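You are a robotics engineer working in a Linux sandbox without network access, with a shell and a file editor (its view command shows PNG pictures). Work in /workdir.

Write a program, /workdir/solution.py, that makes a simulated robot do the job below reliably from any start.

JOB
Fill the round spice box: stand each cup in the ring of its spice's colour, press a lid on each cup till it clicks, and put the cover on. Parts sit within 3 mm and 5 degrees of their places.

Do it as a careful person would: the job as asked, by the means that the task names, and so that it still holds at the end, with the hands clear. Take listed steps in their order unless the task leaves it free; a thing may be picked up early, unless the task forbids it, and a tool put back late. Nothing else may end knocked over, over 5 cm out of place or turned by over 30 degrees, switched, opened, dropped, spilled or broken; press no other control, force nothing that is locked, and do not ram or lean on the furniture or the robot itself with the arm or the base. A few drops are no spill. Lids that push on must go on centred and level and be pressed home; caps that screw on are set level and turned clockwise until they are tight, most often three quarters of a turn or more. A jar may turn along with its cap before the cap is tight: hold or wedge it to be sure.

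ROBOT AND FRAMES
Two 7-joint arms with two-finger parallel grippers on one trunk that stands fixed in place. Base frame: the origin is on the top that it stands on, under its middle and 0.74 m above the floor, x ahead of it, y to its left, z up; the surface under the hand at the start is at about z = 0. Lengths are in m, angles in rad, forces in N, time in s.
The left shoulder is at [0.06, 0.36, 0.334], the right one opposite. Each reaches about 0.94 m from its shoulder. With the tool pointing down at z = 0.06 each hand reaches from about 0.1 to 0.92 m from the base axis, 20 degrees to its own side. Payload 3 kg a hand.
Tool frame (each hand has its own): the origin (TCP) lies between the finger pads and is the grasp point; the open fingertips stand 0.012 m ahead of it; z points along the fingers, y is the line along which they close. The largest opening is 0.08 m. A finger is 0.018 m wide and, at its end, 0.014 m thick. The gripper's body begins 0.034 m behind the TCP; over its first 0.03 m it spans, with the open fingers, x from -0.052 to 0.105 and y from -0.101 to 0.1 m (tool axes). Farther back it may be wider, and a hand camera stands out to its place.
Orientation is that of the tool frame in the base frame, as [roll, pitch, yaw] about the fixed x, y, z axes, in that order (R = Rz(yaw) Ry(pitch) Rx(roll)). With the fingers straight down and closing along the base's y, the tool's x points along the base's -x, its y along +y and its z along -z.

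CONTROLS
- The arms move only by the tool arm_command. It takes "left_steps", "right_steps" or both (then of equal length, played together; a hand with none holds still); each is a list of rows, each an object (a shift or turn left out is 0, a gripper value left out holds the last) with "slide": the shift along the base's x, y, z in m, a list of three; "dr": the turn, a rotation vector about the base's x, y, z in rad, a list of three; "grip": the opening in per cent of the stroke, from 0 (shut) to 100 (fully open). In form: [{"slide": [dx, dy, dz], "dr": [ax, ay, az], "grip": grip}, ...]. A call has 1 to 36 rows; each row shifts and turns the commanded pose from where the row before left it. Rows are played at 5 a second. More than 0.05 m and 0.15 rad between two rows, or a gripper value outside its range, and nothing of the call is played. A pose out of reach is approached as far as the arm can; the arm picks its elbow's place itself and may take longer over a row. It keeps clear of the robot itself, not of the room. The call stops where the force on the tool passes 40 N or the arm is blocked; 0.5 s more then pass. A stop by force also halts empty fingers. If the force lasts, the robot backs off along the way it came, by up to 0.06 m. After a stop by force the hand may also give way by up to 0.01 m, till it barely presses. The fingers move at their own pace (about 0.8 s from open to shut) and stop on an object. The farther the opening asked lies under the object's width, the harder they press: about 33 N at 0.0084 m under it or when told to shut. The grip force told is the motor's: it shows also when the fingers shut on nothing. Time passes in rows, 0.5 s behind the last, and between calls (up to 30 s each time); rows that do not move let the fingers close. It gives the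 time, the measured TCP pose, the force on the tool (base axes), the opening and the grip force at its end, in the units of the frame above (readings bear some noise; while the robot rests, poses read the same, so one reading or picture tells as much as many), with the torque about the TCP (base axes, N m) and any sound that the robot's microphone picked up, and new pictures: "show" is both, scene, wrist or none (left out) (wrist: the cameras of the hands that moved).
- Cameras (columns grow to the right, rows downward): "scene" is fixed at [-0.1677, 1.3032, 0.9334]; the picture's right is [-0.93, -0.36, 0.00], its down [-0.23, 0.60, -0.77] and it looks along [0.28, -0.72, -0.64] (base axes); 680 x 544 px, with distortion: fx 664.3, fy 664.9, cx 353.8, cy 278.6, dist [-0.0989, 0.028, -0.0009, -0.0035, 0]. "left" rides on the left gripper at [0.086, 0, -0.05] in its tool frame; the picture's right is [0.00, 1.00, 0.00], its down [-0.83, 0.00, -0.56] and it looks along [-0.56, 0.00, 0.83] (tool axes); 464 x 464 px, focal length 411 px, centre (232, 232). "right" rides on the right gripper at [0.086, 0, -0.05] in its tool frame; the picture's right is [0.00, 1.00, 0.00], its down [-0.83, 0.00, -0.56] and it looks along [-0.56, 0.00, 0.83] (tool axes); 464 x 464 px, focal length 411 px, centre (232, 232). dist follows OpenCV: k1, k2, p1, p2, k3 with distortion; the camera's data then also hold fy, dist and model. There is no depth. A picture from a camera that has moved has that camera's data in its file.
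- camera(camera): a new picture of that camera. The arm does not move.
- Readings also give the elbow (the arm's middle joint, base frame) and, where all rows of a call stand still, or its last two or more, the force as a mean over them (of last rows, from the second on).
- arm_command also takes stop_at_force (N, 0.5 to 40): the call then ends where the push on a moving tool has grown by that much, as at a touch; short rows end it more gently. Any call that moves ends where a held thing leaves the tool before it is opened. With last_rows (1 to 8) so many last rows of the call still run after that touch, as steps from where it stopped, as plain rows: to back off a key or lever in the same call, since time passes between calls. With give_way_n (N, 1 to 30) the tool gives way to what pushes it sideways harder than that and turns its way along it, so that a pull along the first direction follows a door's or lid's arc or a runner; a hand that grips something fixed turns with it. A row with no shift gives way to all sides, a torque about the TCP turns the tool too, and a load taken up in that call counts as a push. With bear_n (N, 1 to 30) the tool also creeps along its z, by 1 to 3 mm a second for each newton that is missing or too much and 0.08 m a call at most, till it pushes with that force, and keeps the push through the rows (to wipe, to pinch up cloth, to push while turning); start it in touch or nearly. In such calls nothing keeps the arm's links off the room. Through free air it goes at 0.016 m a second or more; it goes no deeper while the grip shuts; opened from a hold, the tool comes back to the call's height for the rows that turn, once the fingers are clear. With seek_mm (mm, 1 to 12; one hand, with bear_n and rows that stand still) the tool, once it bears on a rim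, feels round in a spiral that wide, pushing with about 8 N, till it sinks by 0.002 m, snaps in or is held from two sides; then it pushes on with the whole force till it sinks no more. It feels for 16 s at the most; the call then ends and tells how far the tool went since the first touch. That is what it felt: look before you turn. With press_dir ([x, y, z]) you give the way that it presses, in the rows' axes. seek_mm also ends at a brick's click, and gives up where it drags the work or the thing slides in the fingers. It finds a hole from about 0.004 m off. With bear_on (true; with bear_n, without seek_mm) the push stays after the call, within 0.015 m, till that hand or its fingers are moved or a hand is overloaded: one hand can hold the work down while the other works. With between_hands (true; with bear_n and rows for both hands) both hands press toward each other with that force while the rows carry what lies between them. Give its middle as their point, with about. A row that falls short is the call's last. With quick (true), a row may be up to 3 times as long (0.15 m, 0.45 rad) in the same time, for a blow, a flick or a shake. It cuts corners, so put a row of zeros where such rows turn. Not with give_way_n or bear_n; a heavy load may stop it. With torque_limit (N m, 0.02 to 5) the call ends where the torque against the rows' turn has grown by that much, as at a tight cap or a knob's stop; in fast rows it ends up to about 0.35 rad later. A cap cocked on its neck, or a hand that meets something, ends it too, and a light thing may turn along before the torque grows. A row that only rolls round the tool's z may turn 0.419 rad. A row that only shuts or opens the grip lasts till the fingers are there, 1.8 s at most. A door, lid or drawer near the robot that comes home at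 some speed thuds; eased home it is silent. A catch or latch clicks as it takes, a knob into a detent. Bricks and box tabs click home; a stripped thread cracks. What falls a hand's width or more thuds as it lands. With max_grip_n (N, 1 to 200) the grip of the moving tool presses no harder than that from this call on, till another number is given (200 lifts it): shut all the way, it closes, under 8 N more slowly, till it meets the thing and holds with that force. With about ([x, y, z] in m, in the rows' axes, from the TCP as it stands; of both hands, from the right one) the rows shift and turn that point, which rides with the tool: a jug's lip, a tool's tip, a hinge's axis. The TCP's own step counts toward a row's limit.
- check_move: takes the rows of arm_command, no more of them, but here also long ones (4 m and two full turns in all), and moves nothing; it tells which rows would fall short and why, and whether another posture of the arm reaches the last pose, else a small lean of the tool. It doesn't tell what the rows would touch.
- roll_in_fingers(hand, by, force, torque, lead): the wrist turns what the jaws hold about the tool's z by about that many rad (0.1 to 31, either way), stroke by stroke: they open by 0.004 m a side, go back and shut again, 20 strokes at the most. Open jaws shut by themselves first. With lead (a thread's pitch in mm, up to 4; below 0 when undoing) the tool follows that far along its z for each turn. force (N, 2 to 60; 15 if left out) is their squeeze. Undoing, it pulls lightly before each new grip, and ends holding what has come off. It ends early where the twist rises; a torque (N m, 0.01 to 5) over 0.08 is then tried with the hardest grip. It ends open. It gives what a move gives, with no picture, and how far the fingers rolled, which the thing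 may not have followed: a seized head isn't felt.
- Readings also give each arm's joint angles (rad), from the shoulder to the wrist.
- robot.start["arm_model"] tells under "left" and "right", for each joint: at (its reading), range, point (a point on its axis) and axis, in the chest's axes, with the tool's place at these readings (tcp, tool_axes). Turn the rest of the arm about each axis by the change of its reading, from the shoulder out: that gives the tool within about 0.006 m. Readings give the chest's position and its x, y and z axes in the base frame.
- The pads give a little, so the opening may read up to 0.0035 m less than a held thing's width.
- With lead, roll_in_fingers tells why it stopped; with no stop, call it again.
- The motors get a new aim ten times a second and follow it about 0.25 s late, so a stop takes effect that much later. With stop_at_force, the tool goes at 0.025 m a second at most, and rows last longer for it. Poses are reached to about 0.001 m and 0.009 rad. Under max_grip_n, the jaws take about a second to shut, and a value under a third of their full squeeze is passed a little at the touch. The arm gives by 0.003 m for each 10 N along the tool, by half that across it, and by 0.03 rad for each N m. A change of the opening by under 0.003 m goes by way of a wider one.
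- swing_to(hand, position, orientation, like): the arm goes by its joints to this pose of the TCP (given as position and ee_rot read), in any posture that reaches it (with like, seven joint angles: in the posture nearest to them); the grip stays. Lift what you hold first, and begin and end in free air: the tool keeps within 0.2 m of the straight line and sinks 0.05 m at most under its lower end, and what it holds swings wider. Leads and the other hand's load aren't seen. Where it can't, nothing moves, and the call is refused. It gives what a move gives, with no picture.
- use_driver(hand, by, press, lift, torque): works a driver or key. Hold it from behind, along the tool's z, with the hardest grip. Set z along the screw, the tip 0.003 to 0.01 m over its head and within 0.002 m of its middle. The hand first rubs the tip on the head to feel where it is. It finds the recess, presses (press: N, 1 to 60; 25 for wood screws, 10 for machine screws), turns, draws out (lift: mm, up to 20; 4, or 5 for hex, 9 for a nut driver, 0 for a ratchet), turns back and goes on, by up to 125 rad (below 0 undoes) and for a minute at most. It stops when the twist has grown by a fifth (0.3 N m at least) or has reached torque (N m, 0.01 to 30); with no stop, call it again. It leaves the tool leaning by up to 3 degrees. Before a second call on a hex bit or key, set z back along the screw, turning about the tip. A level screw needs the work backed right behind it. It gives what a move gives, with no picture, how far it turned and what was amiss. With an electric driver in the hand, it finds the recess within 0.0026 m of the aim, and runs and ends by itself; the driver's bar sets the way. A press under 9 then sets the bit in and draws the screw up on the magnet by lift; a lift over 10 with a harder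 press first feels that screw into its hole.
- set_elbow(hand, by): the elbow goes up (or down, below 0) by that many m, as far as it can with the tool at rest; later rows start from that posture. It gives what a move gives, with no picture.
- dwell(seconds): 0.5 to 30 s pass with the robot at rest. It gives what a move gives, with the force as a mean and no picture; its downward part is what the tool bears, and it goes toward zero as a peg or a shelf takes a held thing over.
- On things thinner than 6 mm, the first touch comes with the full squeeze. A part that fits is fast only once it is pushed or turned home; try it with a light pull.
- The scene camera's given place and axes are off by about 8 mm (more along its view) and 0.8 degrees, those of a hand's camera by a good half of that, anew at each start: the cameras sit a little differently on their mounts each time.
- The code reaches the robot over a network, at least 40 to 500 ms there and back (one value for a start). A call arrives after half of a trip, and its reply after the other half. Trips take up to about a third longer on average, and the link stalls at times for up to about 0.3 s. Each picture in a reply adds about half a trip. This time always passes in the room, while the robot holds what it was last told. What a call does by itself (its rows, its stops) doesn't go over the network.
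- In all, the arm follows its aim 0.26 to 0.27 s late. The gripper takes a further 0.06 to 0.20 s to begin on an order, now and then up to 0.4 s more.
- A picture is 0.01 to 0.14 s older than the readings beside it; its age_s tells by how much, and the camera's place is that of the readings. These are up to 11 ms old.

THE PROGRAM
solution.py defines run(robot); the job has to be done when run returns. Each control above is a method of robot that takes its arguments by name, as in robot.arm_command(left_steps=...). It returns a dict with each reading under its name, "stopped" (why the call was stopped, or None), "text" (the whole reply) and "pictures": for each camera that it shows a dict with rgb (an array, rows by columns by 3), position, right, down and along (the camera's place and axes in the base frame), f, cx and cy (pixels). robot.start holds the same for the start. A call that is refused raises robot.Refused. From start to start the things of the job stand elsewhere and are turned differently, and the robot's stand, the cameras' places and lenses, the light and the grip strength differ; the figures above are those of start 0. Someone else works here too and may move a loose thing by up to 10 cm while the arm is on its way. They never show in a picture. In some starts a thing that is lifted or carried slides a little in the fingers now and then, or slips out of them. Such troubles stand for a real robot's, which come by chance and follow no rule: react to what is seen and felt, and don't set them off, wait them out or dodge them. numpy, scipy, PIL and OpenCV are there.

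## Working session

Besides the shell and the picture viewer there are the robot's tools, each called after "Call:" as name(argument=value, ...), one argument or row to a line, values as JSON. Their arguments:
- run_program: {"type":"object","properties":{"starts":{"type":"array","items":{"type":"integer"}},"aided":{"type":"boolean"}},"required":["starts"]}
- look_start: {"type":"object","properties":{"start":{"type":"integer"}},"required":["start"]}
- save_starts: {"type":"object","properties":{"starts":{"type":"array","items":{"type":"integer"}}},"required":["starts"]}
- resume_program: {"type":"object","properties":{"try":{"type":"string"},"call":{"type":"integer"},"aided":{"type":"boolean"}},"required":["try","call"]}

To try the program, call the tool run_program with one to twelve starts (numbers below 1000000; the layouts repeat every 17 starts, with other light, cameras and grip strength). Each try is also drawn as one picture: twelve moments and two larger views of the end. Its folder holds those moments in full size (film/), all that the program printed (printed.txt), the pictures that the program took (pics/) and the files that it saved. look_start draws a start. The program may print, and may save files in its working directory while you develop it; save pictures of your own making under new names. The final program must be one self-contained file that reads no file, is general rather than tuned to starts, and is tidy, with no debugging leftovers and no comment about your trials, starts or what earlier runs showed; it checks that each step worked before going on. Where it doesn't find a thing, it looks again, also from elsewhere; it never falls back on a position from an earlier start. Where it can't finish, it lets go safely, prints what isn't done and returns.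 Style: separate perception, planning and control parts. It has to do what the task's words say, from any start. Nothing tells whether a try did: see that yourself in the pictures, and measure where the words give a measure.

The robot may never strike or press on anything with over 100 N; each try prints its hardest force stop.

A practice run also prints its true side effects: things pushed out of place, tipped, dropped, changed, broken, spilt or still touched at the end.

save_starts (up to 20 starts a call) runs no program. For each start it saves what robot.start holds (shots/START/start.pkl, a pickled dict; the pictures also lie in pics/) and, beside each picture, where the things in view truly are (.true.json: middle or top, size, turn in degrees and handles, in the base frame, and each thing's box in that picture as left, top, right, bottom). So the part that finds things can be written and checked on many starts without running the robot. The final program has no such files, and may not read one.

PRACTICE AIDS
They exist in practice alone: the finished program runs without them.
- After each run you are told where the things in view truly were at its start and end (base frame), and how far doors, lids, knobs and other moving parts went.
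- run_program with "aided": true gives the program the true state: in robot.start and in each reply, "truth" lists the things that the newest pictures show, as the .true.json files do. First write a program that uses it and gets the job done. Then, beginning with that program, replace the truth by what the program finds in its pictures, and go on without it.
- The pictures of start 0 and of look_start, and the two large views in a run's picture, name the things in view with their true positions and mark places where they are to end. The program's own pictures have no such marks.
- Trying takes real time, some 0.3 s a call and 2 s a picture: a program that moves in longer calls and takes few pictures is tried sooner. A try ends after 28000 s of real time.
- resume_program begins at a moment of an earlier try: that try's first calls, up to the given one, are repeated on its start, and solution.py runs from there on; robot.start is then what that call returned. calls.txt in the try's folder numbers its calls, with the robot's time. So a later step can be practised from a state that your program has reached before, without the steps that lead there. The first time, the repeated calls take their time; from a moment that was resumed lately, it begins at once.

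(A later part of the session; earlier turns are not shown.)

```bash
cd /workdir; cat dev/src/g_job.py
```

```text
# ======================================================================================
# The job
# ======================================================================================

SAFE_HEIGHT = 0.42
# Bearing and reach from the arm's base of each spot that the survey looks at, the camera's distance and its slant.
SURVEY_VIEWS = {hand: [(side * bearing, 0.325, 0.56, -0.06) for bearing in (outmost, 0.3, -0.35, -1.05)]
                + [(side * bearing, 0.54, 0.5, 0.1) for bearing in (-0.5, 0.3)]
                for hand, side, outmost in (("left", 1, 1.1), ("right", -1, 0.85))}
# Distance, slant, yaw and sideways aim of the pictures of the box by which a camera is calibrated.
CALIBRATION_VIEWS = ((0.3, 0.0, 0.7, 0.0), (0.2, 0.6, -0.6, 0.03), (0.22, 0.3, 0.6, -0.04),
                     (0.19, 0.6, 1.8, -0.03), (0.22, 0.3, 3.0, 0.04), (0.2, 0.5, 4.2, 0.0))
ENTRY = {"cup": 0.017, "lid": 0.011, "cover": 0.013}  # over its seat, a part is lined up at this height
PLAY = {"cup": 0.002, "lid": 0.0015, "cover": 0.0025}  # the radius of the spiral that works it in
LID_FORCE = 12
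ATTEMPTS, ROUNDS, MOST_SEARCHES = 8, 4, 16


class Setback(Exception):
    """A step didn't go as planned; the job looks again and tries anew."""


class OutOfReach(Setback):
    """No part that would do can be taken for now."""


class Blocked(Setback):
    """The load doesn't get down onto its seat."""


def first_of(results):
    """The first result that is something; the later ones aren't worked out."""
    return next(filter(None, results), None)


def hands_near(spot):
    return sorted(HANDS, key=lambda hand: np.linalg.norm(spot - SHOULDER * MIRROR[hand]))


class Job:
    def __init__(self, robot):
        self.arms, self.planner, self.scene = Arms(robot), Planner(), Scene()
        self.load = None     # the grip on the part that a hand holds
        self.lost_at = None  # where a part has just gone missing
        self.failed = []     # the stances from which a part wasn't got
        self.searches = 0    # of the whole table

    # ---- getting about

    def grip_of(self, hand):
        return self.load if self.load and self.load.hand == hand else None

    def follow(self, hand, goal):
        """Take one arm to a posture. False if there is no way or the robot refuses it."""
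        if self.arms.refusals > 3:  # the robot finds no way out of this posture; a step up gives it another one
            self.arms.slide(hand, [self.arms.pose(hand)[0] + 0.03 * UP], stop_at_force=GUARD_FORCE)
        start, other_arm = self.arms.joints(hand), self.arms.joints(OTHER[hand])
        route = self.planner.route(hand, start, goal, other_arm, self.grip_of(hand))
        for posture in route or []:
            arrived = self.arms.swing(hand, posture)
            self.check_load()
            if not arrived:
                return False
        return route is not None

    def park(self, hand):
        goal = self.planner.waiting_posture(hand, self.grip_of(hand))
        return np.abs(self.arms.joints(hand) - goal).max() < 0.2 or self.follow(hand, goal)

    def travel(self, hand, goal):
        self.park(OTHER[hand])
        return self.follow(hand, goal)

    def rise(self, hand):
        """Go up from wherever the hand is low, to a height at which it can travel."""
        position, rotation = self.arms.pose(hand)
        lowest = self.load.foot_at((position, rotation))[2] if self.grip_of(hand) else position[2] - 0.015
        if lowest < LOOSE_HEIGHT + TRAVEL_MARGIN:
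            self.arms.slide(hand, way_up(position, rotation)[1:], stop_at_force=15)

    # ---- looking

    def look(self, hand, target, distance, slant, yaws):
        """A picture of a spot; None if the hand can't get to such a view."""
        if self.grip_of(hand):
            return None
        for posture in self.planner.viewpoints(hand, target, distance, slant, yaws, self.arms.joints(hand)):
            if self.travel(hand, posture):
                if self.arms.opening(hand) < FULL_OPENING - 0.003:
                    self.arms.set_opening(hand, FULL_OPENING)
                return self.arms.picture(hand)
        return None

    def look_from_above(self, spot, distance):
        return first_of(self.look(hand, spot, distance, slant, ANY_YAW[::3])
                        for hand in hands_near(spot) for slant in (0.1, 0.4))

    def survey(self, swivel=0.0):
        """Pictures of the whole table from high up."""
        views = []
        for hand, rounds in SURVEY_VIEWS.items():
            base = SHOULDER * MIRROR[hand] * LEVEL
            for bearing, reach, height, slant in rounds:
                views.append(self.look(hand, base + reach * heading(bearing + swivel), height, slant,
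                                       bearing + swivel + np.array([0, -0.2, 0.2])))
        return [view for view in views if view]

    def read_survey(self, views):
        self.scene.parts = []
        for view in views:
            view.correct(self.arms.corrections[view.hand])
            update_parts(self.scene, view, 0.33)
        self.scene.forget_doubles(SURE_TRUST)
        self.planner.set_clutter(clutter_heights(views, self.scene.cylinders() + list(STAND)))

    def sight_box(self, views):
        known = self.scene.box or Box(np.zeros(3), 0.0)
        found = [sighting for view in views if (sighting := find_box(view, known, view.aim(), 0.33))]
        if found:
            self.scene.box = max(found, key=lambda sighting: sighting[0])[1]
        return bool(found)

    def calibrate_cameras(self):
        """A hand that is too far off for a view takes it from another side, or leans its camera towards the box."""
        views = []
        for hand in HANDS:
            for distance, slant, yaw, aside in CALIBRATION_VIEWS:
                yaw = yaw * MIRROR[hand][1]
                aim = self.scene.box.centre + RING_HEIGHT * UP + aside * heading(yaw + np.pi / 2)
                choices = [(slant, yaw + np.linspace(-0.5, 0.5, 5))]
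                choices += [(slant - more, ANY_YAW[::2]) for more in (0, 0.3, 0.6, 0.9)]
                views.append(first_of(self.look(hand, aim, distance, *choice) for choice in choices))
        result = calibrate([view for view in views if view], self.scene.box)
        if result:
            self.arms.corrections, self.scene.box = result
        return bool(result)

    def get_to_know_the_table(self):
        for hand in HANDS:
            position = self.arms.pose(hand)[0]
            self.arms.slide(hand, [np.r_[position[:2], max(position[2], SAFE_HEIGHT)]], step=0.04)
        for swivel in (0.0, 0.3, -0.3):
            views = self.survey(swivel)
            if self.sight_box(views):
                self.read_survey(views)
                if self.calibrate_cameras():
                    self.read_survey(views)
                    return True
        return False

    def look_round(self, spot, distance):
        """Pictures of a spot from above and from up to three sides."""
        views = [self.look_from_above(spot, distance)]
        for yaw in (1.05, -1.05, np.pi):
            views.append(first_of(self.look(hand, spot, distance, slant, yaw + np.linspace(-0.7, 0.7, 5))
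                                  for slant in (0.6, 0.35) for hand in hands_near(spot)))
        return [view for view in views if view]

    def look_for_fallen(self, kind, spice, areas):
        """Search these areas, in their order, for a part that lies any way round."""
        found = []
        for spot, reach in areas:
            views = self.look_round(spot + 0.025 * UP, 0.33 if kind == "cover" else 0.28)
            if len(views) > 1:
                self.scene.box = locate_box(views[0], self.scene.box) or self.scene.box
                found.append(replace(FallenPartSearch(views, self.scene, kind, spot, reach).find(), spice=spice))
                note("fallen?", found[-1], found[-1].middle, found[-1].axis, found[-1].trust)
                if found[-1].trust > CONCLUSIVE_SCORE:
                    break
        part = max(found, key=lambda part: part.trust, default=None)
        if part and part.trust > FALLEN_SCORE:
            ring = seat_taken_by(part, self.scene.box, self.arms.clicks)
            if ring is None:
                self.scene.parts.append(replace(part, trust=CERTAIN))
            elif part.trust > SEATED_SCORE:
                self.scene.box = self.scene.box.with_part(kind, ring)

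    def is_missing(self, kind, spice):
        """Whether fewer such parts are known than are needed. What stands among the clutter may only look like one."""
        box, parts = self.scene.box, self.scene.matching(kind, spice)
        known = sum(part.trust > SURE_TRUST and not self.planner.is_cluttered(part.foot) for part in parts)
        return known < sum(kind != "cup" or box.spices[ring] == spice for ring in box.lacking(kind))

    def search(self, kind, spice):
        """Look for a part that is missing: where it was last, then all over the table, then among fallen things."""
        lost_at, self.lost_at = self.lost_at, None
        view = lost_at is not None and self.look_from_above(lost_at * LEVEL, 0.4)
        if view:
            update_parts(self.scene, view, 0.25)
            note("looked", *[p for p in self.scene.parts if np.linalg.norm(p.foot - view.aim()) < 0.15])
        if not self.is_missing(kind, spice) or self.searches >= MOST_SEARCHES:
            return
        self.searches += 1
        views = self.survey(self.planner.random.choice([0.0, 0.2]))
        self.scene.parts = [part for part in self.scene.parts if (part.kind, part.fallen) != (kind, True)]
        for view in views:
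            update_parts(self.scene, view, 0.33)
        self.scene.forget_doubles()
        if self.is_missing(kind, spice):
            sure = replace(self.scene, parts=[part for part in self.scene.parts if part.trust > SURE_TRUST])
            heights = clutter_heights(views, sure.cylinders() + list(STAND))
            spots = new_spots(heights, self.planner.heights)
            note("new spots", *spots)
            self.look_for_fallen(kind, spice, search_areas(kind, self.scene.box, lost_at, spots))
            if self.is_missing(kind, spice):  # it may have been taken for clutter
                self.planner.set_clutter(np.minimum(heights, self.planner.heights))

    def find_box_again(self):
        view = self.look_from_above(self.scene.box.centre, 0.4)
        if not (view and self.sight_box([view])) and not self.sight_box(self.survey()):
            raise Setback("the box isn't to be seen")
        view = self.look_from_above(self.scene.box.centre, 0.26)
        self.scene.box = (view and locate_box(view, self.scene.box)) or self.scene.box

    # ---- taking a part

    def lose(self, part, reason):
        self.scene.remove(part)
        self.lost_at = part.foot
        raise Setback(reason)

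    def check_load(self):
        if self.load and self.arms.opening(self.load.hand) < self.load.width - 0.005:
            self.lost_at, self.load = self.load.foot_at(self.arms.pose(self.load.hand)), None
            raise Setback("it has left the fingers")

    def measure_load(self, view):
        if not self.load.askew:
            grip, score = locate_held(view, self.load)
            note("held", (grip.foot - self.load.foot) * 1e3, round(grip.lean - self.load.lean, 3), round(score, 2))
            self.load = grip if score > FAIR_SCORE else self.load

    def pick_up(self, kind, spice, ring):
        """Take a part that would do. Gives the stance on which it is to be brought down."""
        joints = {hand: self.arms.joints(hand) for hand in HANDS}
        for part in self.scene.matching(kind, spice)[:3]:
            for take, put in chain([] if part.fallen else self.planner.transfers(part, self.scene, ring, joints),
                                   self.planner.rescues(part, self.scene, joints, self.failed)):
                note("take", part, take, put)
                if self.travel(take.grip.hand, take.high):
                    self.failed.append(take)
                    self.grasp(part, take)
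                    self.failed.pop()
                    return put
        raise OutOfReach("none is found within reach")

    def check_place(self, view, part, reach, least_score):
        """Where the picture shows the part, which should still stand about where it was seen."""
        fix = locate(view, part.kind, part.foot, reach)
        note("place", fix, (fix.foot - part.foot) * 1e3)
        if fix.score < least_score:
            self.lose(part, "it isn't where it was seen")
        return fix.foot

    def lined_up(self, part, stance):
        """The stance moved to where a picture from above the part shows it."""
        view = self.arms.picture(stance.grip.hand)
        upturned = part.kind == "lid" and upturned_lid_at(view, part.foot, 0.008)
        if upturned:
            self.scene.remove(part)
            self.scene.parts.append(upturned)
            raise Setback("it lies upside down")
        part.foot = self.check_place(view, part, 0.008, FAIR_SCORE)
        update_parts(self.scene, view, 0.15)
        if part.kind == "cup" and spice_in(view, part.foot) not in (part.spice, None):
            self.lose(part, "it holds another spice")
        shift = np.linalg.norm((part.foot - stance.foot)[:2])
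        stance = replace(stance, foot=part.foot + stance.foot[2] * UP)
        if shift > 0.012 or not self.planner.still_fits(stance, self.scene, part):
            raise Setback("things aren't placed as they were")
        return stance

    def descend(self, part, stance):
        """Bring the open fingers down round a part, with a look at each stage of the way if it stands upright."""
        hand = stance.grip.hand
        low, rotation = stance.grip.tool_poses(stance.foot + 0.004 * UP, stance.yaw)
        for point, least_score in zip(way_up(low, rotation)[1::-1], (0.33, POOR_SCORE)):
            if not self.arms.slide(hand, [point], rotation, stop_at_force=GUARD_FORCE):
                self.lose(part, "the fingers met something on the way down")
            camera_height = (point + rotation @ CAMERA_PLACE - part.middle)[2]
            if not part.fallen and camera_height > 0.025:  # from lower down the camera sees it edge-on
                self.check_place(self.arms.picture(hand), part, 0.002, least_score)
        self.arms.bring_foot(stance.grip, stance.foot)
        note("at grasp", (stance.grip.foot_at(self.arms.pose(hand)) - stance.foot) * 1e3)

    def grasp(self, part, stance):
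        hand = stance.grip.hand
        self.arms.set_opening(hand, stance.opening)
        self.descend(part, stance if part.fallen else self.lined_up(part, stance))
        self.arms.set_opening(hand, 0)
        note("closed", self.arms.opening(hand))
        grip = stance.grip.taken(part, self.arms.pose(hand))
        if abs(self.arms.opening(hand) - grip.width) > (0.004 if part.fallen else 0.003):
            self.arms.set_opening(hand, stance.opening)
            self.lose(part, "the fingers didn't close on it")
        self.load, self.arms.clicks = grip, 0
        self.scene.remove(part)
        way = way_up(*self.arms.pose(hand))[1:]
        if part.fallen:  # it may be wedged, and a quick pull would take the box along
            self.arms.slide(hand, [way.pop(0)], step=2 * CREEP)
        self.arms.slide(hand, way)
        self.check_load()

    # ---- bringing it down

    def lower(self, foot, yaw, entry):
        """Bring the load down until it is lined up at this height over a spot. False if it meets something."""
        low, rotation = self.load.tool_poses(foot, yaw)
        way = [way_up(low, rotation)[1], low + entry * UP]
        free = (self.arms.slide(self.load.hand, way, rotation, stop_at_force=GUARD_FORCE)
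                and self.arms.bring_foot(self.load, foot + entry * UP))
        self.check_load()
        return free

    def let_go(self):
        grip, self.load = self.load, None
        self.arms.set_opening(grip.hand, open_to_release(grip))
        self.arms.slide(grip.hand, way_up(*self.arms.pose(grip.hand))[1:], stop_at_force=GUARD_FORCE)

    def set_down(self, stance, spice):
        """Stand the load on the table."""
        hand, kind = self.load.hand, self.load.kind
        view = self.arms.picture(hand)
        self.measure_load(view)
        update_parts(self.scene, view.past(self.load), 0.15)
        if not self.planner.still_fits(stance, self.scene):
            raise Setback("the spot for it isn't free")
        free = self.lower(stance.foot, stance.yaw, 0.005)
        self.arms.push_down(hand, 0.008, TOUCH_FORCE)
        foot = self.load.foot_at(self.arms.pose(hand)) * LEVEL
        if self.load.askew or not free:
            self.lost_at = foot
        else:
            self.scene.parts.append(Part(kind, foot, spice, trust=CERTAIN))
        self.let_go()

    def find_seat(self, view, stance, ring):
        """Where the load's foot is to go, by a picture from above the seat."""
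        kind, view = self.load.kind, view.past(self.load)
        box = locate_box(view, self.scene.box)
        if box is None:
            self.find_box_again()
            raise Setback("the box has been moved")
        self.scene.box, seat = box, locate_seat(view, box, kind, ring)
        note("box", (seat - stance.foot) * 1e3)
        if (np.linalg.norm(seat - stance.foot) > 0.012 or abs(self.load.lean - stance.grip.lean) > 0.1
                or not self.planner.seat_stances(self.load, self.scene, ring, np.array([stance.yaw]))):
            raise Setback("the box or the hold isn't as planned")
        return seat

    def push_home(self, seat):
        """Push the load down on its seat and work it in where it catches.

        A lid is home when it clicks, a cup when it stops at the right depth. The cover may rest
        on one side and yet seem deep enough, so it is always worked in.
        """
        hand, kind, aim = self.load.hand, self.load.kind, seat

        def miss():
            return aim - self.load.foot_at(self.arms.pose(hand))

        for attempt, force in enumerate(TOUCH_FORCE * np.array([1, 1, 1.5, 3.0])):
            if attempt:
                self.arms.work_in(hand, miss() * LEVEL, PLAY[kind])
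                note("worked", -miss() * 1e3, self.arms.force(hand))
                aim = aim + 0.0005 * (self.arms.force(hand) * LEVEL).clip(-2, 2)
            touched = self.arms.push_down(hand, max(-miss()[2], 0) + 0.004, force)
            self.check_load()
            note("pushed", (self.load.foot_at(self.arms.pose(hand)) - seat) * 1e3, self.arms.clicks, self.arms.force(hand), touched)
            if kind == "lid" and self.arms.clicks:
                self.arms.push_down(hand, 0.006, LID_FORCE)
                return True
            if kind != "lid" and touched and abs(miss()[2]) < 0.004 and (kind == "cup" or attempt):
                return True
        return False

    def check_seated(self, hand, kind, ring):
        """Count the part as fitted if pictures show it on its seat. It takes several to see the cover's tilt."""
        if kind == "cover":
            return self.look_for_fallen(kind, "", search_areas(kind, self.scene.box))
        box = self.scene.box.with_part(kind, ring)
        more_views = (self.look_from_above(box.ring(ring), distance) for distance in (0.18, 0.25))
        view = first_of(view for view in chain([self.arms.picture(hand)], more_views)
                        if view and is_in_place(view, box, kind, ring))
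        if view:
            self.scene.box = confirm_box(view, box) or box

    def seat(self, stance, ring):
        """Put the load in its place, let go, and look whether it has stayed there."""
        hand, kind = self.load.hand, self.load.kind
        view = self.arms.picture(hand)
        self.measure_load(view)
        seat = self.find_seat(view, stance, ring)
        if not self.lower(seat, stance.yaw, ENTRY[kind]):
            raise Blocked("it met something on the way down")
        note("entry", (self.load.foot_at(self.arms.pose(hand)) - seat) * 1e3)
        if not self.push_home(seat):
            raise Blocked("it didn't go home")
        self.let_go()
        self.check_seated(hand, kind, ring)
        if ring in self.scene.box.lacking(kind):
            self.lost_at = seat
            raise Setback("it isn't to be seen in its place")

    def carry_to(self, stances):
        """Take the load to the first of these stances that the arm gets to."""
        for stance in stances:
            if self.travel(self.load.hand, stance.high):
                return stance
        raise Setback("there is no way on with it")

    def ways_on(self, ring=None):
        """Stances for the load: over its seat in this ring if it can get there, else over the table."""
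        if ring is not None:
            yield from self.planner.to_seat(self.load, self.scene, ring, self.arms.joints(self.load.hand))
        yield from self.planner.to_table(self.load, self.scene, self.arms.joints(self.load.hand), self.load.hand)

    def recover(self, name, setback):
        print(f"{name}: {setback}")
        for hand in HANDS:
            self.rise(hand)

    def put_aside(self, spice):
        """Stand any load on the table; with no way there, let it down where it is."""
        for _ in range(3):
            try:
                if self.load:
                    self.set_down(self.carry_to(self.ways_on()), spice)
            except Setback as setback:
                self.recover("putting it aside", setback)
        if self.load:
            height = self.load.foot_at(self.arms.pose(self.load.hand))[2]
            self.arms.push_down(self.load.hand, height + 0.003, TOUCH_FORCE)
            self.let_go()

    # ---- the job as a whole

    def fit(self, kind, ring):
        """Bring the part that belongs in this ring, or on the box, to its seat. It ends with empty hands."""
        spice = self.scene.box.spices[ring] if kind == "cup" else ""
        blocked = 0
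        for _ in range(ATTEMPTS):
            try:
                if not self.load and (self.lost_at is not None or not self.scene.matching(kind, spice)):
                    self.search(kind, spice)
                if ring not in self.scene.box.lacking(kind):
                    return
                planned = [] if self.load else [self.pick_up(kind, spice, ring)]
                stance = self.carry_to(chain(planned, self.ways_on(ring)))
                if stance.on_box:
                    return self.seat(stance, ring)
                self.set_down(stance, spice)
            except Setback as setback:
                self.recover(f"{spice} {kind}".strip(), setback)
                blocked += isinstance(setback, Blocked)
                if isinstance(setback, OutOfReach) or blocked > 1:
                    break
        self.put_aside(spice)

    def fill_box(self):
        """Cups, lids, cover. A part that can't be fitted now gets another turn after the others of its kind."""
        for kind in SHAPES:
            for again in range(ROUNDS):
                if again and self.scene.box.lacking(kind):
                    self.lost_at = self.scene.box.centre
                for ring in self.scene.box.lacking(kind):
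                    self.fit(kind, ring)
            if self.scene.box.lacking(kind):
                return

    def report(self):
        box = self.scene.box
        if box is None or not box.spices:
            return "Not done: the box wasn't found, so nothing was moved."
        undone = [f"the {box.spices[ring]} {kind}" for kind in ("cup", "lid") for ring in box.lacking(kind)]
        return "Done." if box.covered else f"Not fitted: {', '.join(undone + ['the cover'])}."

    def work(self):
        if self.get_to_know_the_table():
            self.fill_box()
        for hand in HANDS:
            self.park(hand)
        print(self.report())


def run(robot):
    Job(robot).work()
```

```bash
cd /workdir; cat dev/src/c_find.py dev/src/b_see.py
```

```text
# Log red/green, log blue/green and log green of each spice, against those of the bare table.
SPICE_TINTS = {"salt": (-0.18, 0.24, 0.79), "turmeric": (0.12, -0.91, 0.40), "chilli": (0.77, 0.13, -0.44),
               "cardamom": (-0.33, -0.33, 0.16), "pepper": (-0.14, 0.26, -0.71),
               "coriander": (-0.03, -0.08, 0.28), "cinnamon": (0.25, 0.0, -0.28)}
TINT_TABLE = np.array([SPICE_TINTS[spice] for spice in SPICES])
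TINT_WEIGHT = np.array([1.0, 0.8, 0.3])


def tint(colour):
    return np.stack([colour[..., 0] - colour[..., 1], colour[..., 2] - colour[..., 1], colour[..., 1]], -1)


def table_tint(view, foot):
    """The tint of the wood round a spot; None if the spot isn't on the table."""
    points = foot + np.linspace(0.034, 0.06, 8)[:, None, None] * heading(np.arange(40) * np.pi / 20)
    tints = tint(view.sample(points)).reshape(-1, 3)
    wood = (np.abs(tints[:, 0] - 0.22) < 0.12) & (np.abs(tints[:, 1] + 0.38) < 0.2)
    seen = ~np.isnan(tints[:, 0])
    return np.median(tints[wood], 0) if wood.mean() > max(0.2, 0.5 * seen.mean()) else None


def spice_in(view, foot):
    """The spice in a cup that stands on the table; None if the colour is that of none."""
    table = table_tint(view, foot)
    if table is None:
        return None
    colour = tint(view.median_colour(foot + 0.038 * UP, 0.003, 0.014)) - table
    misfit = np.linalg.norm((TINT_TABLE - colour) * TINT_WEIGHT, axis=1) / (1 + np.abs(TINT_TABLE[:, :2]).sum(1))
    return SPICES[misfit.argmin()] if misfit.min() < 0.09 else None


def looks_like_lid(view, foot):
    """A band of steel round a window through which the table shows."""
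    table, top = table_tint(view, foot), foot + SHAPES["lid"].height * UP
    if table is None:
        return False
    band, window = (tint(view.median_colour(top, *radii)) - table for radii in ((0.0195, 0.023), (0.003, 0.015)))
    return band[0] < -0.06 and band[1] > 0.08 and band[2] > -0.4 and window[0] < 0.02 and window[1] > 0


def lid_score(plan):
    return 0.6 * plan.brightening(0.0178) - 0.4 * plan.brightening(0.0248)


def upturned_lid_score(plan):
    return 0.5 * plan.brightening(0.0222) - 0.5 * plan.brightening(0.0255)


def find_parts(view, centre, half):
    """The cups, lids and cover that a picture shows round a spot of the table."""
    def plan(height):
        return Plan(view, np.r_[centre[:2], height], half, 0.0012)

    def is_free(foot):
        return all(np.linalg.norm(foot - part.foot) > SHAPES[part.kind].radius + 0.012 for part in found)

    found = []
    top, knob = plan(0.028), plan(SHAPES["cover"].height)
    score = 0.4 * top.brightening(0.091) + 0.3 * top.roundness(0.107) + 0.3 * knob.roundness(0.0145)
    for score, point in top.peaks(score, 0.42, 0.05):
        rim, middle = view.median_colour(point, 0.095, 0.102), view.median_colour(point * LEVEL + 0.055 * UP, 0, 0.009)
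        if middle[1] < rim[1] - 0.4:
            found.append(Part("cover", point * LEVEL, trust=score))
    lids = plan(SHAPES["lid"].height)
    for score, point in lids.peaks(lid_score(lids), 0.58, 0.02):
        if is_free(point * LEVEL) and looks_like_lid(view, point * LEVEL):
            found.append(Part("lid", point * LEVEL, trust=score))
    top = plan(SHAPES["cup"].height)
    for score, point in top.peaks(top.roundness(0.0215), 0.42, 0.012):
        spice = is_free(point * LEVEL) and spice_in(view, point * LEVEL)
        if spice:
            found.append(Part("cup", point * LEVEL, spice, score))
    for score, point in lids.peaks(upturned_lid_score(lids), 0.62, 0.02):
        if is_free(point * LEVEL) and looks_like_lid(view, point * LEVEL):
            found.append(Part("lid", point * LEVEL, trust=score))
    return found


def ring_tints(view, box):
    """The tint of the label or the spice in each ring, and which of them show."""
    tints = np.array([tint(view.median_colour(box.ring(i) + (0.042 if i in box.filled else 0.0055) * UP, 0.002, 0.012))
                      for i in range(7)])
    return tints, ~np.isnan(tints[:, 0])


def name_spices(tints):
    """The spice for each of the seven labels."""
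    difference = (tints - tints.mean(0))[:, None] - (TINT_TABLE - TINT_TABLE.mean(0))
    return tuple(SPICES[i] for i in linear_sum_assignment(np.linalg.norm(difference * TINT_WEIGHT, axis=2))[1])


def colour_misfit(tints, spices):
    """How badly these tints suit these spices, whatever the light."""
    difference = (tints - TINT_TABLE[[SPICES.index(spice) for spice in spices]]) * TINT_WEIGHT
    return np.linalg.norm(difference - np.median(difference, 0), axis=1).mean()


def find_box(view, box, centre, half):
    """The rough place of the box with its present contents, and a score; None if it doesn't show."""
    maps = {}
    for state, height in (("empty", 0.0165), ("cup", 0.044), ("lid", 0.049)):
        if any(box.state(i) == state for i in range(7)):
            plan = Plan(view, np.r_[centre[:2], height], half, 0.0012)
            maps[state] = (lid_score(plan) if state == "lid" else plan.roundness(0.0218) if state == "cup"
                           else (plan.roundness(0.0247) + plan.roundness(0.0279)) / 2)
    yaws = np.radians(np.arange(0, 360, 1.5))
    spots = np.einsum("yij,kj->yki", turn(2, yaws), RING_SPOTS)
    guesses = [(point - spots[:, i]) * LEVEL for state in maps for _, point in plan.peaks(maps[state], 0.4, 0.02)[:12]
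               for i in range(7) if box.state(i) == state]
    if not guesses:
        return None
    guesses = np.array(guesses)
    cells = (guesses[:, :, None] + spots - plan.points[0, 0]) / plan.step
    scores = sum(ndimage.map_coordinates(cv2.dilate(maps[box.state(i)], np.ones((2, 2), np.uint8)),
                                         [cells[..., i, 1], cells[..., i, 0]], order=1).clip(0.2) - 0.2
                 for i in range(7))
    best = None
    for flat in np.argsort(-scores, axis=None)[:150]:
        guess, yaw = np.unravel_index(flat, scores.shape)
        if scores[guess, yaw] < max(1.1, scores.max() - 0.6):
            break
        found = replace(box, centre=guesses[guess, yaw], yaw=yaws[yaw])
        tints, seen = ring_tints(view, found)
        if seen.sum() >= (3 if box.spices else 7):
            found.spices = box.spices or name_spices(tints)
            misfit = colour_misfit(tints[seen], np.array(found.spices)[seen])
            if misfit < 0.22 and (best is None or scores[guess, yaw] - 8 * misfit > best[0]):
                best = scores[guess, yaw] - 8 * misfit, found
    return best


MAP_CELL = 0.01
MAP_CORNER = np.array([-0.3, -1.1, 0.0])
MAP_SHAPE = (130, 230, 45)
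CLUTTER_HEIGHT, TALL_HEIGHT, TALL_FROM, NEXT_TABLE_HEIGHT = 0.15, 0.28, 0.63, 0.03


def map_points(split=1):
    cells = (np.indices((MAP_SHAPE[0] * split, MAP_SHAPE[1] * split, 1))[..., 0].transpose(1, 2, 0)
             - (split - 1) / 2 * LEVEL)
    return MAP_CORNER + cells * MAP_CELL / split


def clutter_heights(views, known):
    """A height for each cell of the map, from where the pictures show neither wood nor a known cylinder."""
    points = map_points(2)
    wood, other, shown = np.zeros((3,) + points.shape[:2])
    middle = (np.abs(points[..., 0] - 0.25) < 0.22) & (np.abs(points[..., 1]) < 0.36)
    tints = [tint(cv2.GaussianBlur(view.sample(points), (3, 3), 0.6))[..., :2] for view in views]
    for view, tints_here in zip(views, tints):
        usual = np.nanmedian(np.vstack([t[middle] for v, t in zip(views, tints) if v.hand == view.hand]), 0)
        alike = (np.abs(tints_here - usual) < (0.05, 0.1)).all(2)
        off = tints_here - (np.median(tints_here[alike], 0) if alike.sum() > 500 else usual)
        is_wood = (np.abs(off[..., 0] + 0.004) < 0.045) & (np.abs(off[..., 1] + 0.045) < 0.115)
        hidden = np.zeros_like(is_wood)
        for x, y, radius, top in known:
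            for z in np.linspace(0, min(top, 0.3), 5):
                passing = view.position + (points - view.position) * (1 - z / view.position[2])
                hidden |= np.hypot(passing[..., 0] - x, passing[..., 1] - y) < radius + 0.014
        shown += ~np.isnan(off[..., 0])
        wood += is_wood
        other += ~is_wood & ~hidden & ~np.isnan(off[..., 0])
    bare = ndimage.binary_opening(wood > other, iterations=2)
    labels, _ = ndimage.label(bare)
    table = np.zeros(bare.shape, np.uint8)
    largest = labels == np.bincount(labels[bare]).argmax()
    cv2.fillConvexPoly(table, cv2.convexHull(np.argwhere(largest)[:, ::-1].astype(np.int32)), 1)
    nearest_seen = ndimage.distance_transform_edt(shown == 0, return_distances=False, return_indices=True)
    depth, beyond = points[..., 0], ndimage.distance_transform_edt(table == 0) * MAP_CELL / 2
    taken = ((other > 0) & (other >= wood))[tuple(nearest_seen)]
    taken &= ndimage.binary_erosion(table, iterations=4) | (depth > TALL_FROM - 0.09)
    taken = ndimage.binary_opening(ndimage.binary_closing(taken, iterations=2), iterations=2)
    heights = np.where(taken, np.interp(depth, (TALL_FROM - 0.08, TALL_FROM), (CLUTTER_HEIGHT, TALL_HEIGHT)), 0)
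    heights[(beyond > 0.04) & (depth > 0.1) & ~taken] = NEXT_TABLE_HEIGHT
    heights[(beyond > 0.2) & (depth > 0.1)] = CLUTTER_HEIGHT
    doubtful = ndimage.binary_opening(other > 0, iterations=2) | ~largest | taken
    heights[(doubtful & (depth > TALL_FROM)) | ((beyond > 0.13) & (depth > 0.38))] = TALL_HEIGHT
    return heights.reshape(MAP_SHAPE[0], 2, MAP_SHAPE[1], 2).max((1, 3))


def new_spots(heights, before):
    """Where things of a part's size have turned up on the map, in front of the clutter at the back."""
    labels, count = ndimage.label((heights > NEXT_TABLE_HEIGHT) & ~ndimage.binary_dilation(before > 0))
    blobs = [map_points()[labels == label + 1] for label in range(count)]
    return [blob.mean(0) for blob in blobs if len(blob) > 8 and blob[:, 0].mean() < TALL_FROM + 0.04]


# ======================================================================================
# Perception
# ======================================================================================

class View:
    """A wrist picture with the corrected place of its camera. Colours are kept as logarithms."""

    def __init__(self, hand, picture, tool, opening, correction):
        self.hand, self.picture, self.tool, self.opening = hand, picture, tool, opening
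        self.colour = np.log(picture["rgb"].astype(np.float32) + 8)
        self.correct(correction)
        inner = opening / 2 - (0.0003 if correction.any() else 0.008)
        finger = np.array([(x, y, z) for x in (-0.0105, 0.0105) for z, outer in ((0.0135, 0.019), (-0.025, 0.07))
                           for y in (inner, opening / 2 + outer)])
        for side in (1, -1):
            self.blank(finger * [1, side, 1], 0 if correction.any() else 25)

    def blank(self, points, margin):
        """Blank out what lies behind a body with these corners in the tool frame."""
        hull = cv2.convexHull(self.project(self.tool[0] + points @ self.tool[1].T).round().astype(np.int32))
        cv2.fillConvexPoly(self.colour, hull - [0, margin], (np.nan,) * 3)
        cv2.fillConvexPoly(self.colour, hull + [0, margin], (np.nan,) * 3)

    def past(self, grip):
        """The same picture with the held part blanked out; of the cover only the knob hides anything."""
        view = View(self.hand, self.picture, self.tool, self.opening, self.correction)
        shape = SHAPES[grip.kind]
        rim = (shape.grip_width / 2 + 0.002) * heading(np.arange(24) * np.pi / 12)
        points = np.vstack([rim + (0.028 if grip.kind == "cover" else 0) * UP, rim + shape.height * UP])
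        view.blank(grip.foot + points @ grip.frame, 2)
        return view

    def correct(self, correction):
        """Apply a shift and a turn, both in the camera's own axes, to its given place."""
        axes = np.column_stack([self.picture[key] for key in ("right", "down", "along")])
        self.correction = correction
        self.position = self.picture["position"] + axes @ correction[:3]
        self.axes = axes @ Rotation.from_rotvec(correction[3:]).as_matrix()

    def project(self, points):
        local = (points - self.position) @ self.axes
        centre = np.array([self.picture["cx"], self.picture["cy"]]) - 0.5
        return centre + self.picture["f"] * local[..., :2] / np.maximum(local[..., 2:], 1e-3)

    def rays(self):
        """The direction in which each pixel looks."""
        row, column = np.indices(self.colour.shape[:2]) + 0.5
        local = [column - self.picture["cx"], row - self.picture["cy"], np.full(row.shape, self.picture["f"])]
        return np.stack(local, -1) @ self.axes.T

    def sample(self, points):
        """The colours at a table of points; NaN where the picture doesn't show them."""
        pixels = self.project(points).clip(-9, 9999).astype(np.float32)
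        return cv2.remap(self.colour, pixels, None, cv2.INTER_LINEAR, borderValue=(np.nan,) * 3)

    @cached_property
    def edges(self):
        """At each pixel the direction across an edge, as a doubled angle, up to 1 long for a strong one."""
        smooth = cv2.GaussianBlur(self.colour, (3, 3), 0.6)
        slope = np.nan_to_num(cv2.Scharr(smooth, -1, 1, 0) + 1j * cv2.Scharr(smooth, -1, 0, 1)) / 32
        power = (np.abs(slope) ** 2).sum(2)
        doubled = (slope ** 2).sum(2) / (0.5 * power + 1.2 * cv2.GaussianBlur(power, (7, 7), 1.5) + 0.03 ** 2)
        return np.dstack([doubled.real, doubled.imag]).astype(np.float32)

    def pixel_size(self, point):
        return np.linalg.norm(point - self.position) / self.picture["f"]

    def aim(self, height=0.0):
        """Where the line of sight meets this height."""
        return self.position + self.axes[:, 2] * (height - self.position[2]) / self.axes[2, 2]

    def shows(self, points):
        return ~np.isnan(self.sample(points[None])[0, :, 0])

    def median_colour(self, centre, inner, outer):
        """Of a level disc or annulus; NaN if less than half of it shows."""
        points = centre + np.linspace(inner, outer, 8)[:, None, None] * heading(np.arange(40) * np.pi / 20)
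        colours = self.sample(points).reshape(-1, 3)
        colours = colours[~np.isnan(colours[:, 0])]
        return np.median(colours, 0) if len(colours) > 160 else np.full(3, np.nan)


def level_grid(centre, half, step):
    line = np.arange(-round(half / step), round(half / step) + 1) * step
    x, y = np.meshgrid(line, line)
    return centre + np.stack([x, y, np.zeros_like(x)], -1)


class Plan:
    """A picture redrawn as seen from straight above, true to scale at one height."""

    def __init__(self, view, centre, half, step):
        self.step, self.points = step, level_grid(centre, half, step)
        blur = 0.7 * max(1.0, view.pixel_size(centre) / step)
        colour = cv2.GaussianBlur(view.sample(self.points), (7, 7), blur)
        slope = (cv2.Sobel(colour, -1, 1, 0) + 1j * cv2.Sobel(colour, -1, 0, 1)) * blur / 8
        self.known = (~np.isnan(slope[..., 0])).astype(np.float32)
        self.slope = np.nan_to_num(slope)

    def along_circle(self, values, radius, order):
        """At each point, the mean round it of the values' part that points away from it."""
        reach = int(radius / self.step) + 2
        y, x = np.mgrid[-reach:reach + 1, -reach:reach + 1]
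        band = np.clip(1.2 - np.abs(np.hypot(x, y) - radius / self.step), 0, 1)
        kernel = band / band.sum() * np.exp(1j * order * np.arctan2(y, x))
        return sum(cv2.filter2D(np.float32(part(values)), -1, np.float32(part(kernel)), borderType=cv2.BORDER_CONSTANT)
                   for part in (np.real, np.imag))

    def roundness(self, radius):
        """How much of a circle round each point lies on an edge of any colour (up to 1)."""
        doubled = (self.slope ** 2).sum(2) / ((np.abs(self.slope) ** 2).sum(2) + 0.03 ** 2)
        return self.along_circle(doubled, radius, 2)

    def brightening(self, radius):
        """How much of a circle round each point has brighter steel just outside (-1 to 1)."""
        blue = self.slope[..., 2]
        return self.along_circle(blue / np.hypot(np.abs(blue), 0.02), radius, 1)

    def peaks(self, score, least, apart):
        size = 2 * int(apart / self.step) + 1
        top = (score >= cv2.dilate(score, np.ones((size, size), np.uint8))) & (score > least)
        return sorted(zip(score[top].tolist(), self.points[top]), key=lambda peak: -peak[0])
```

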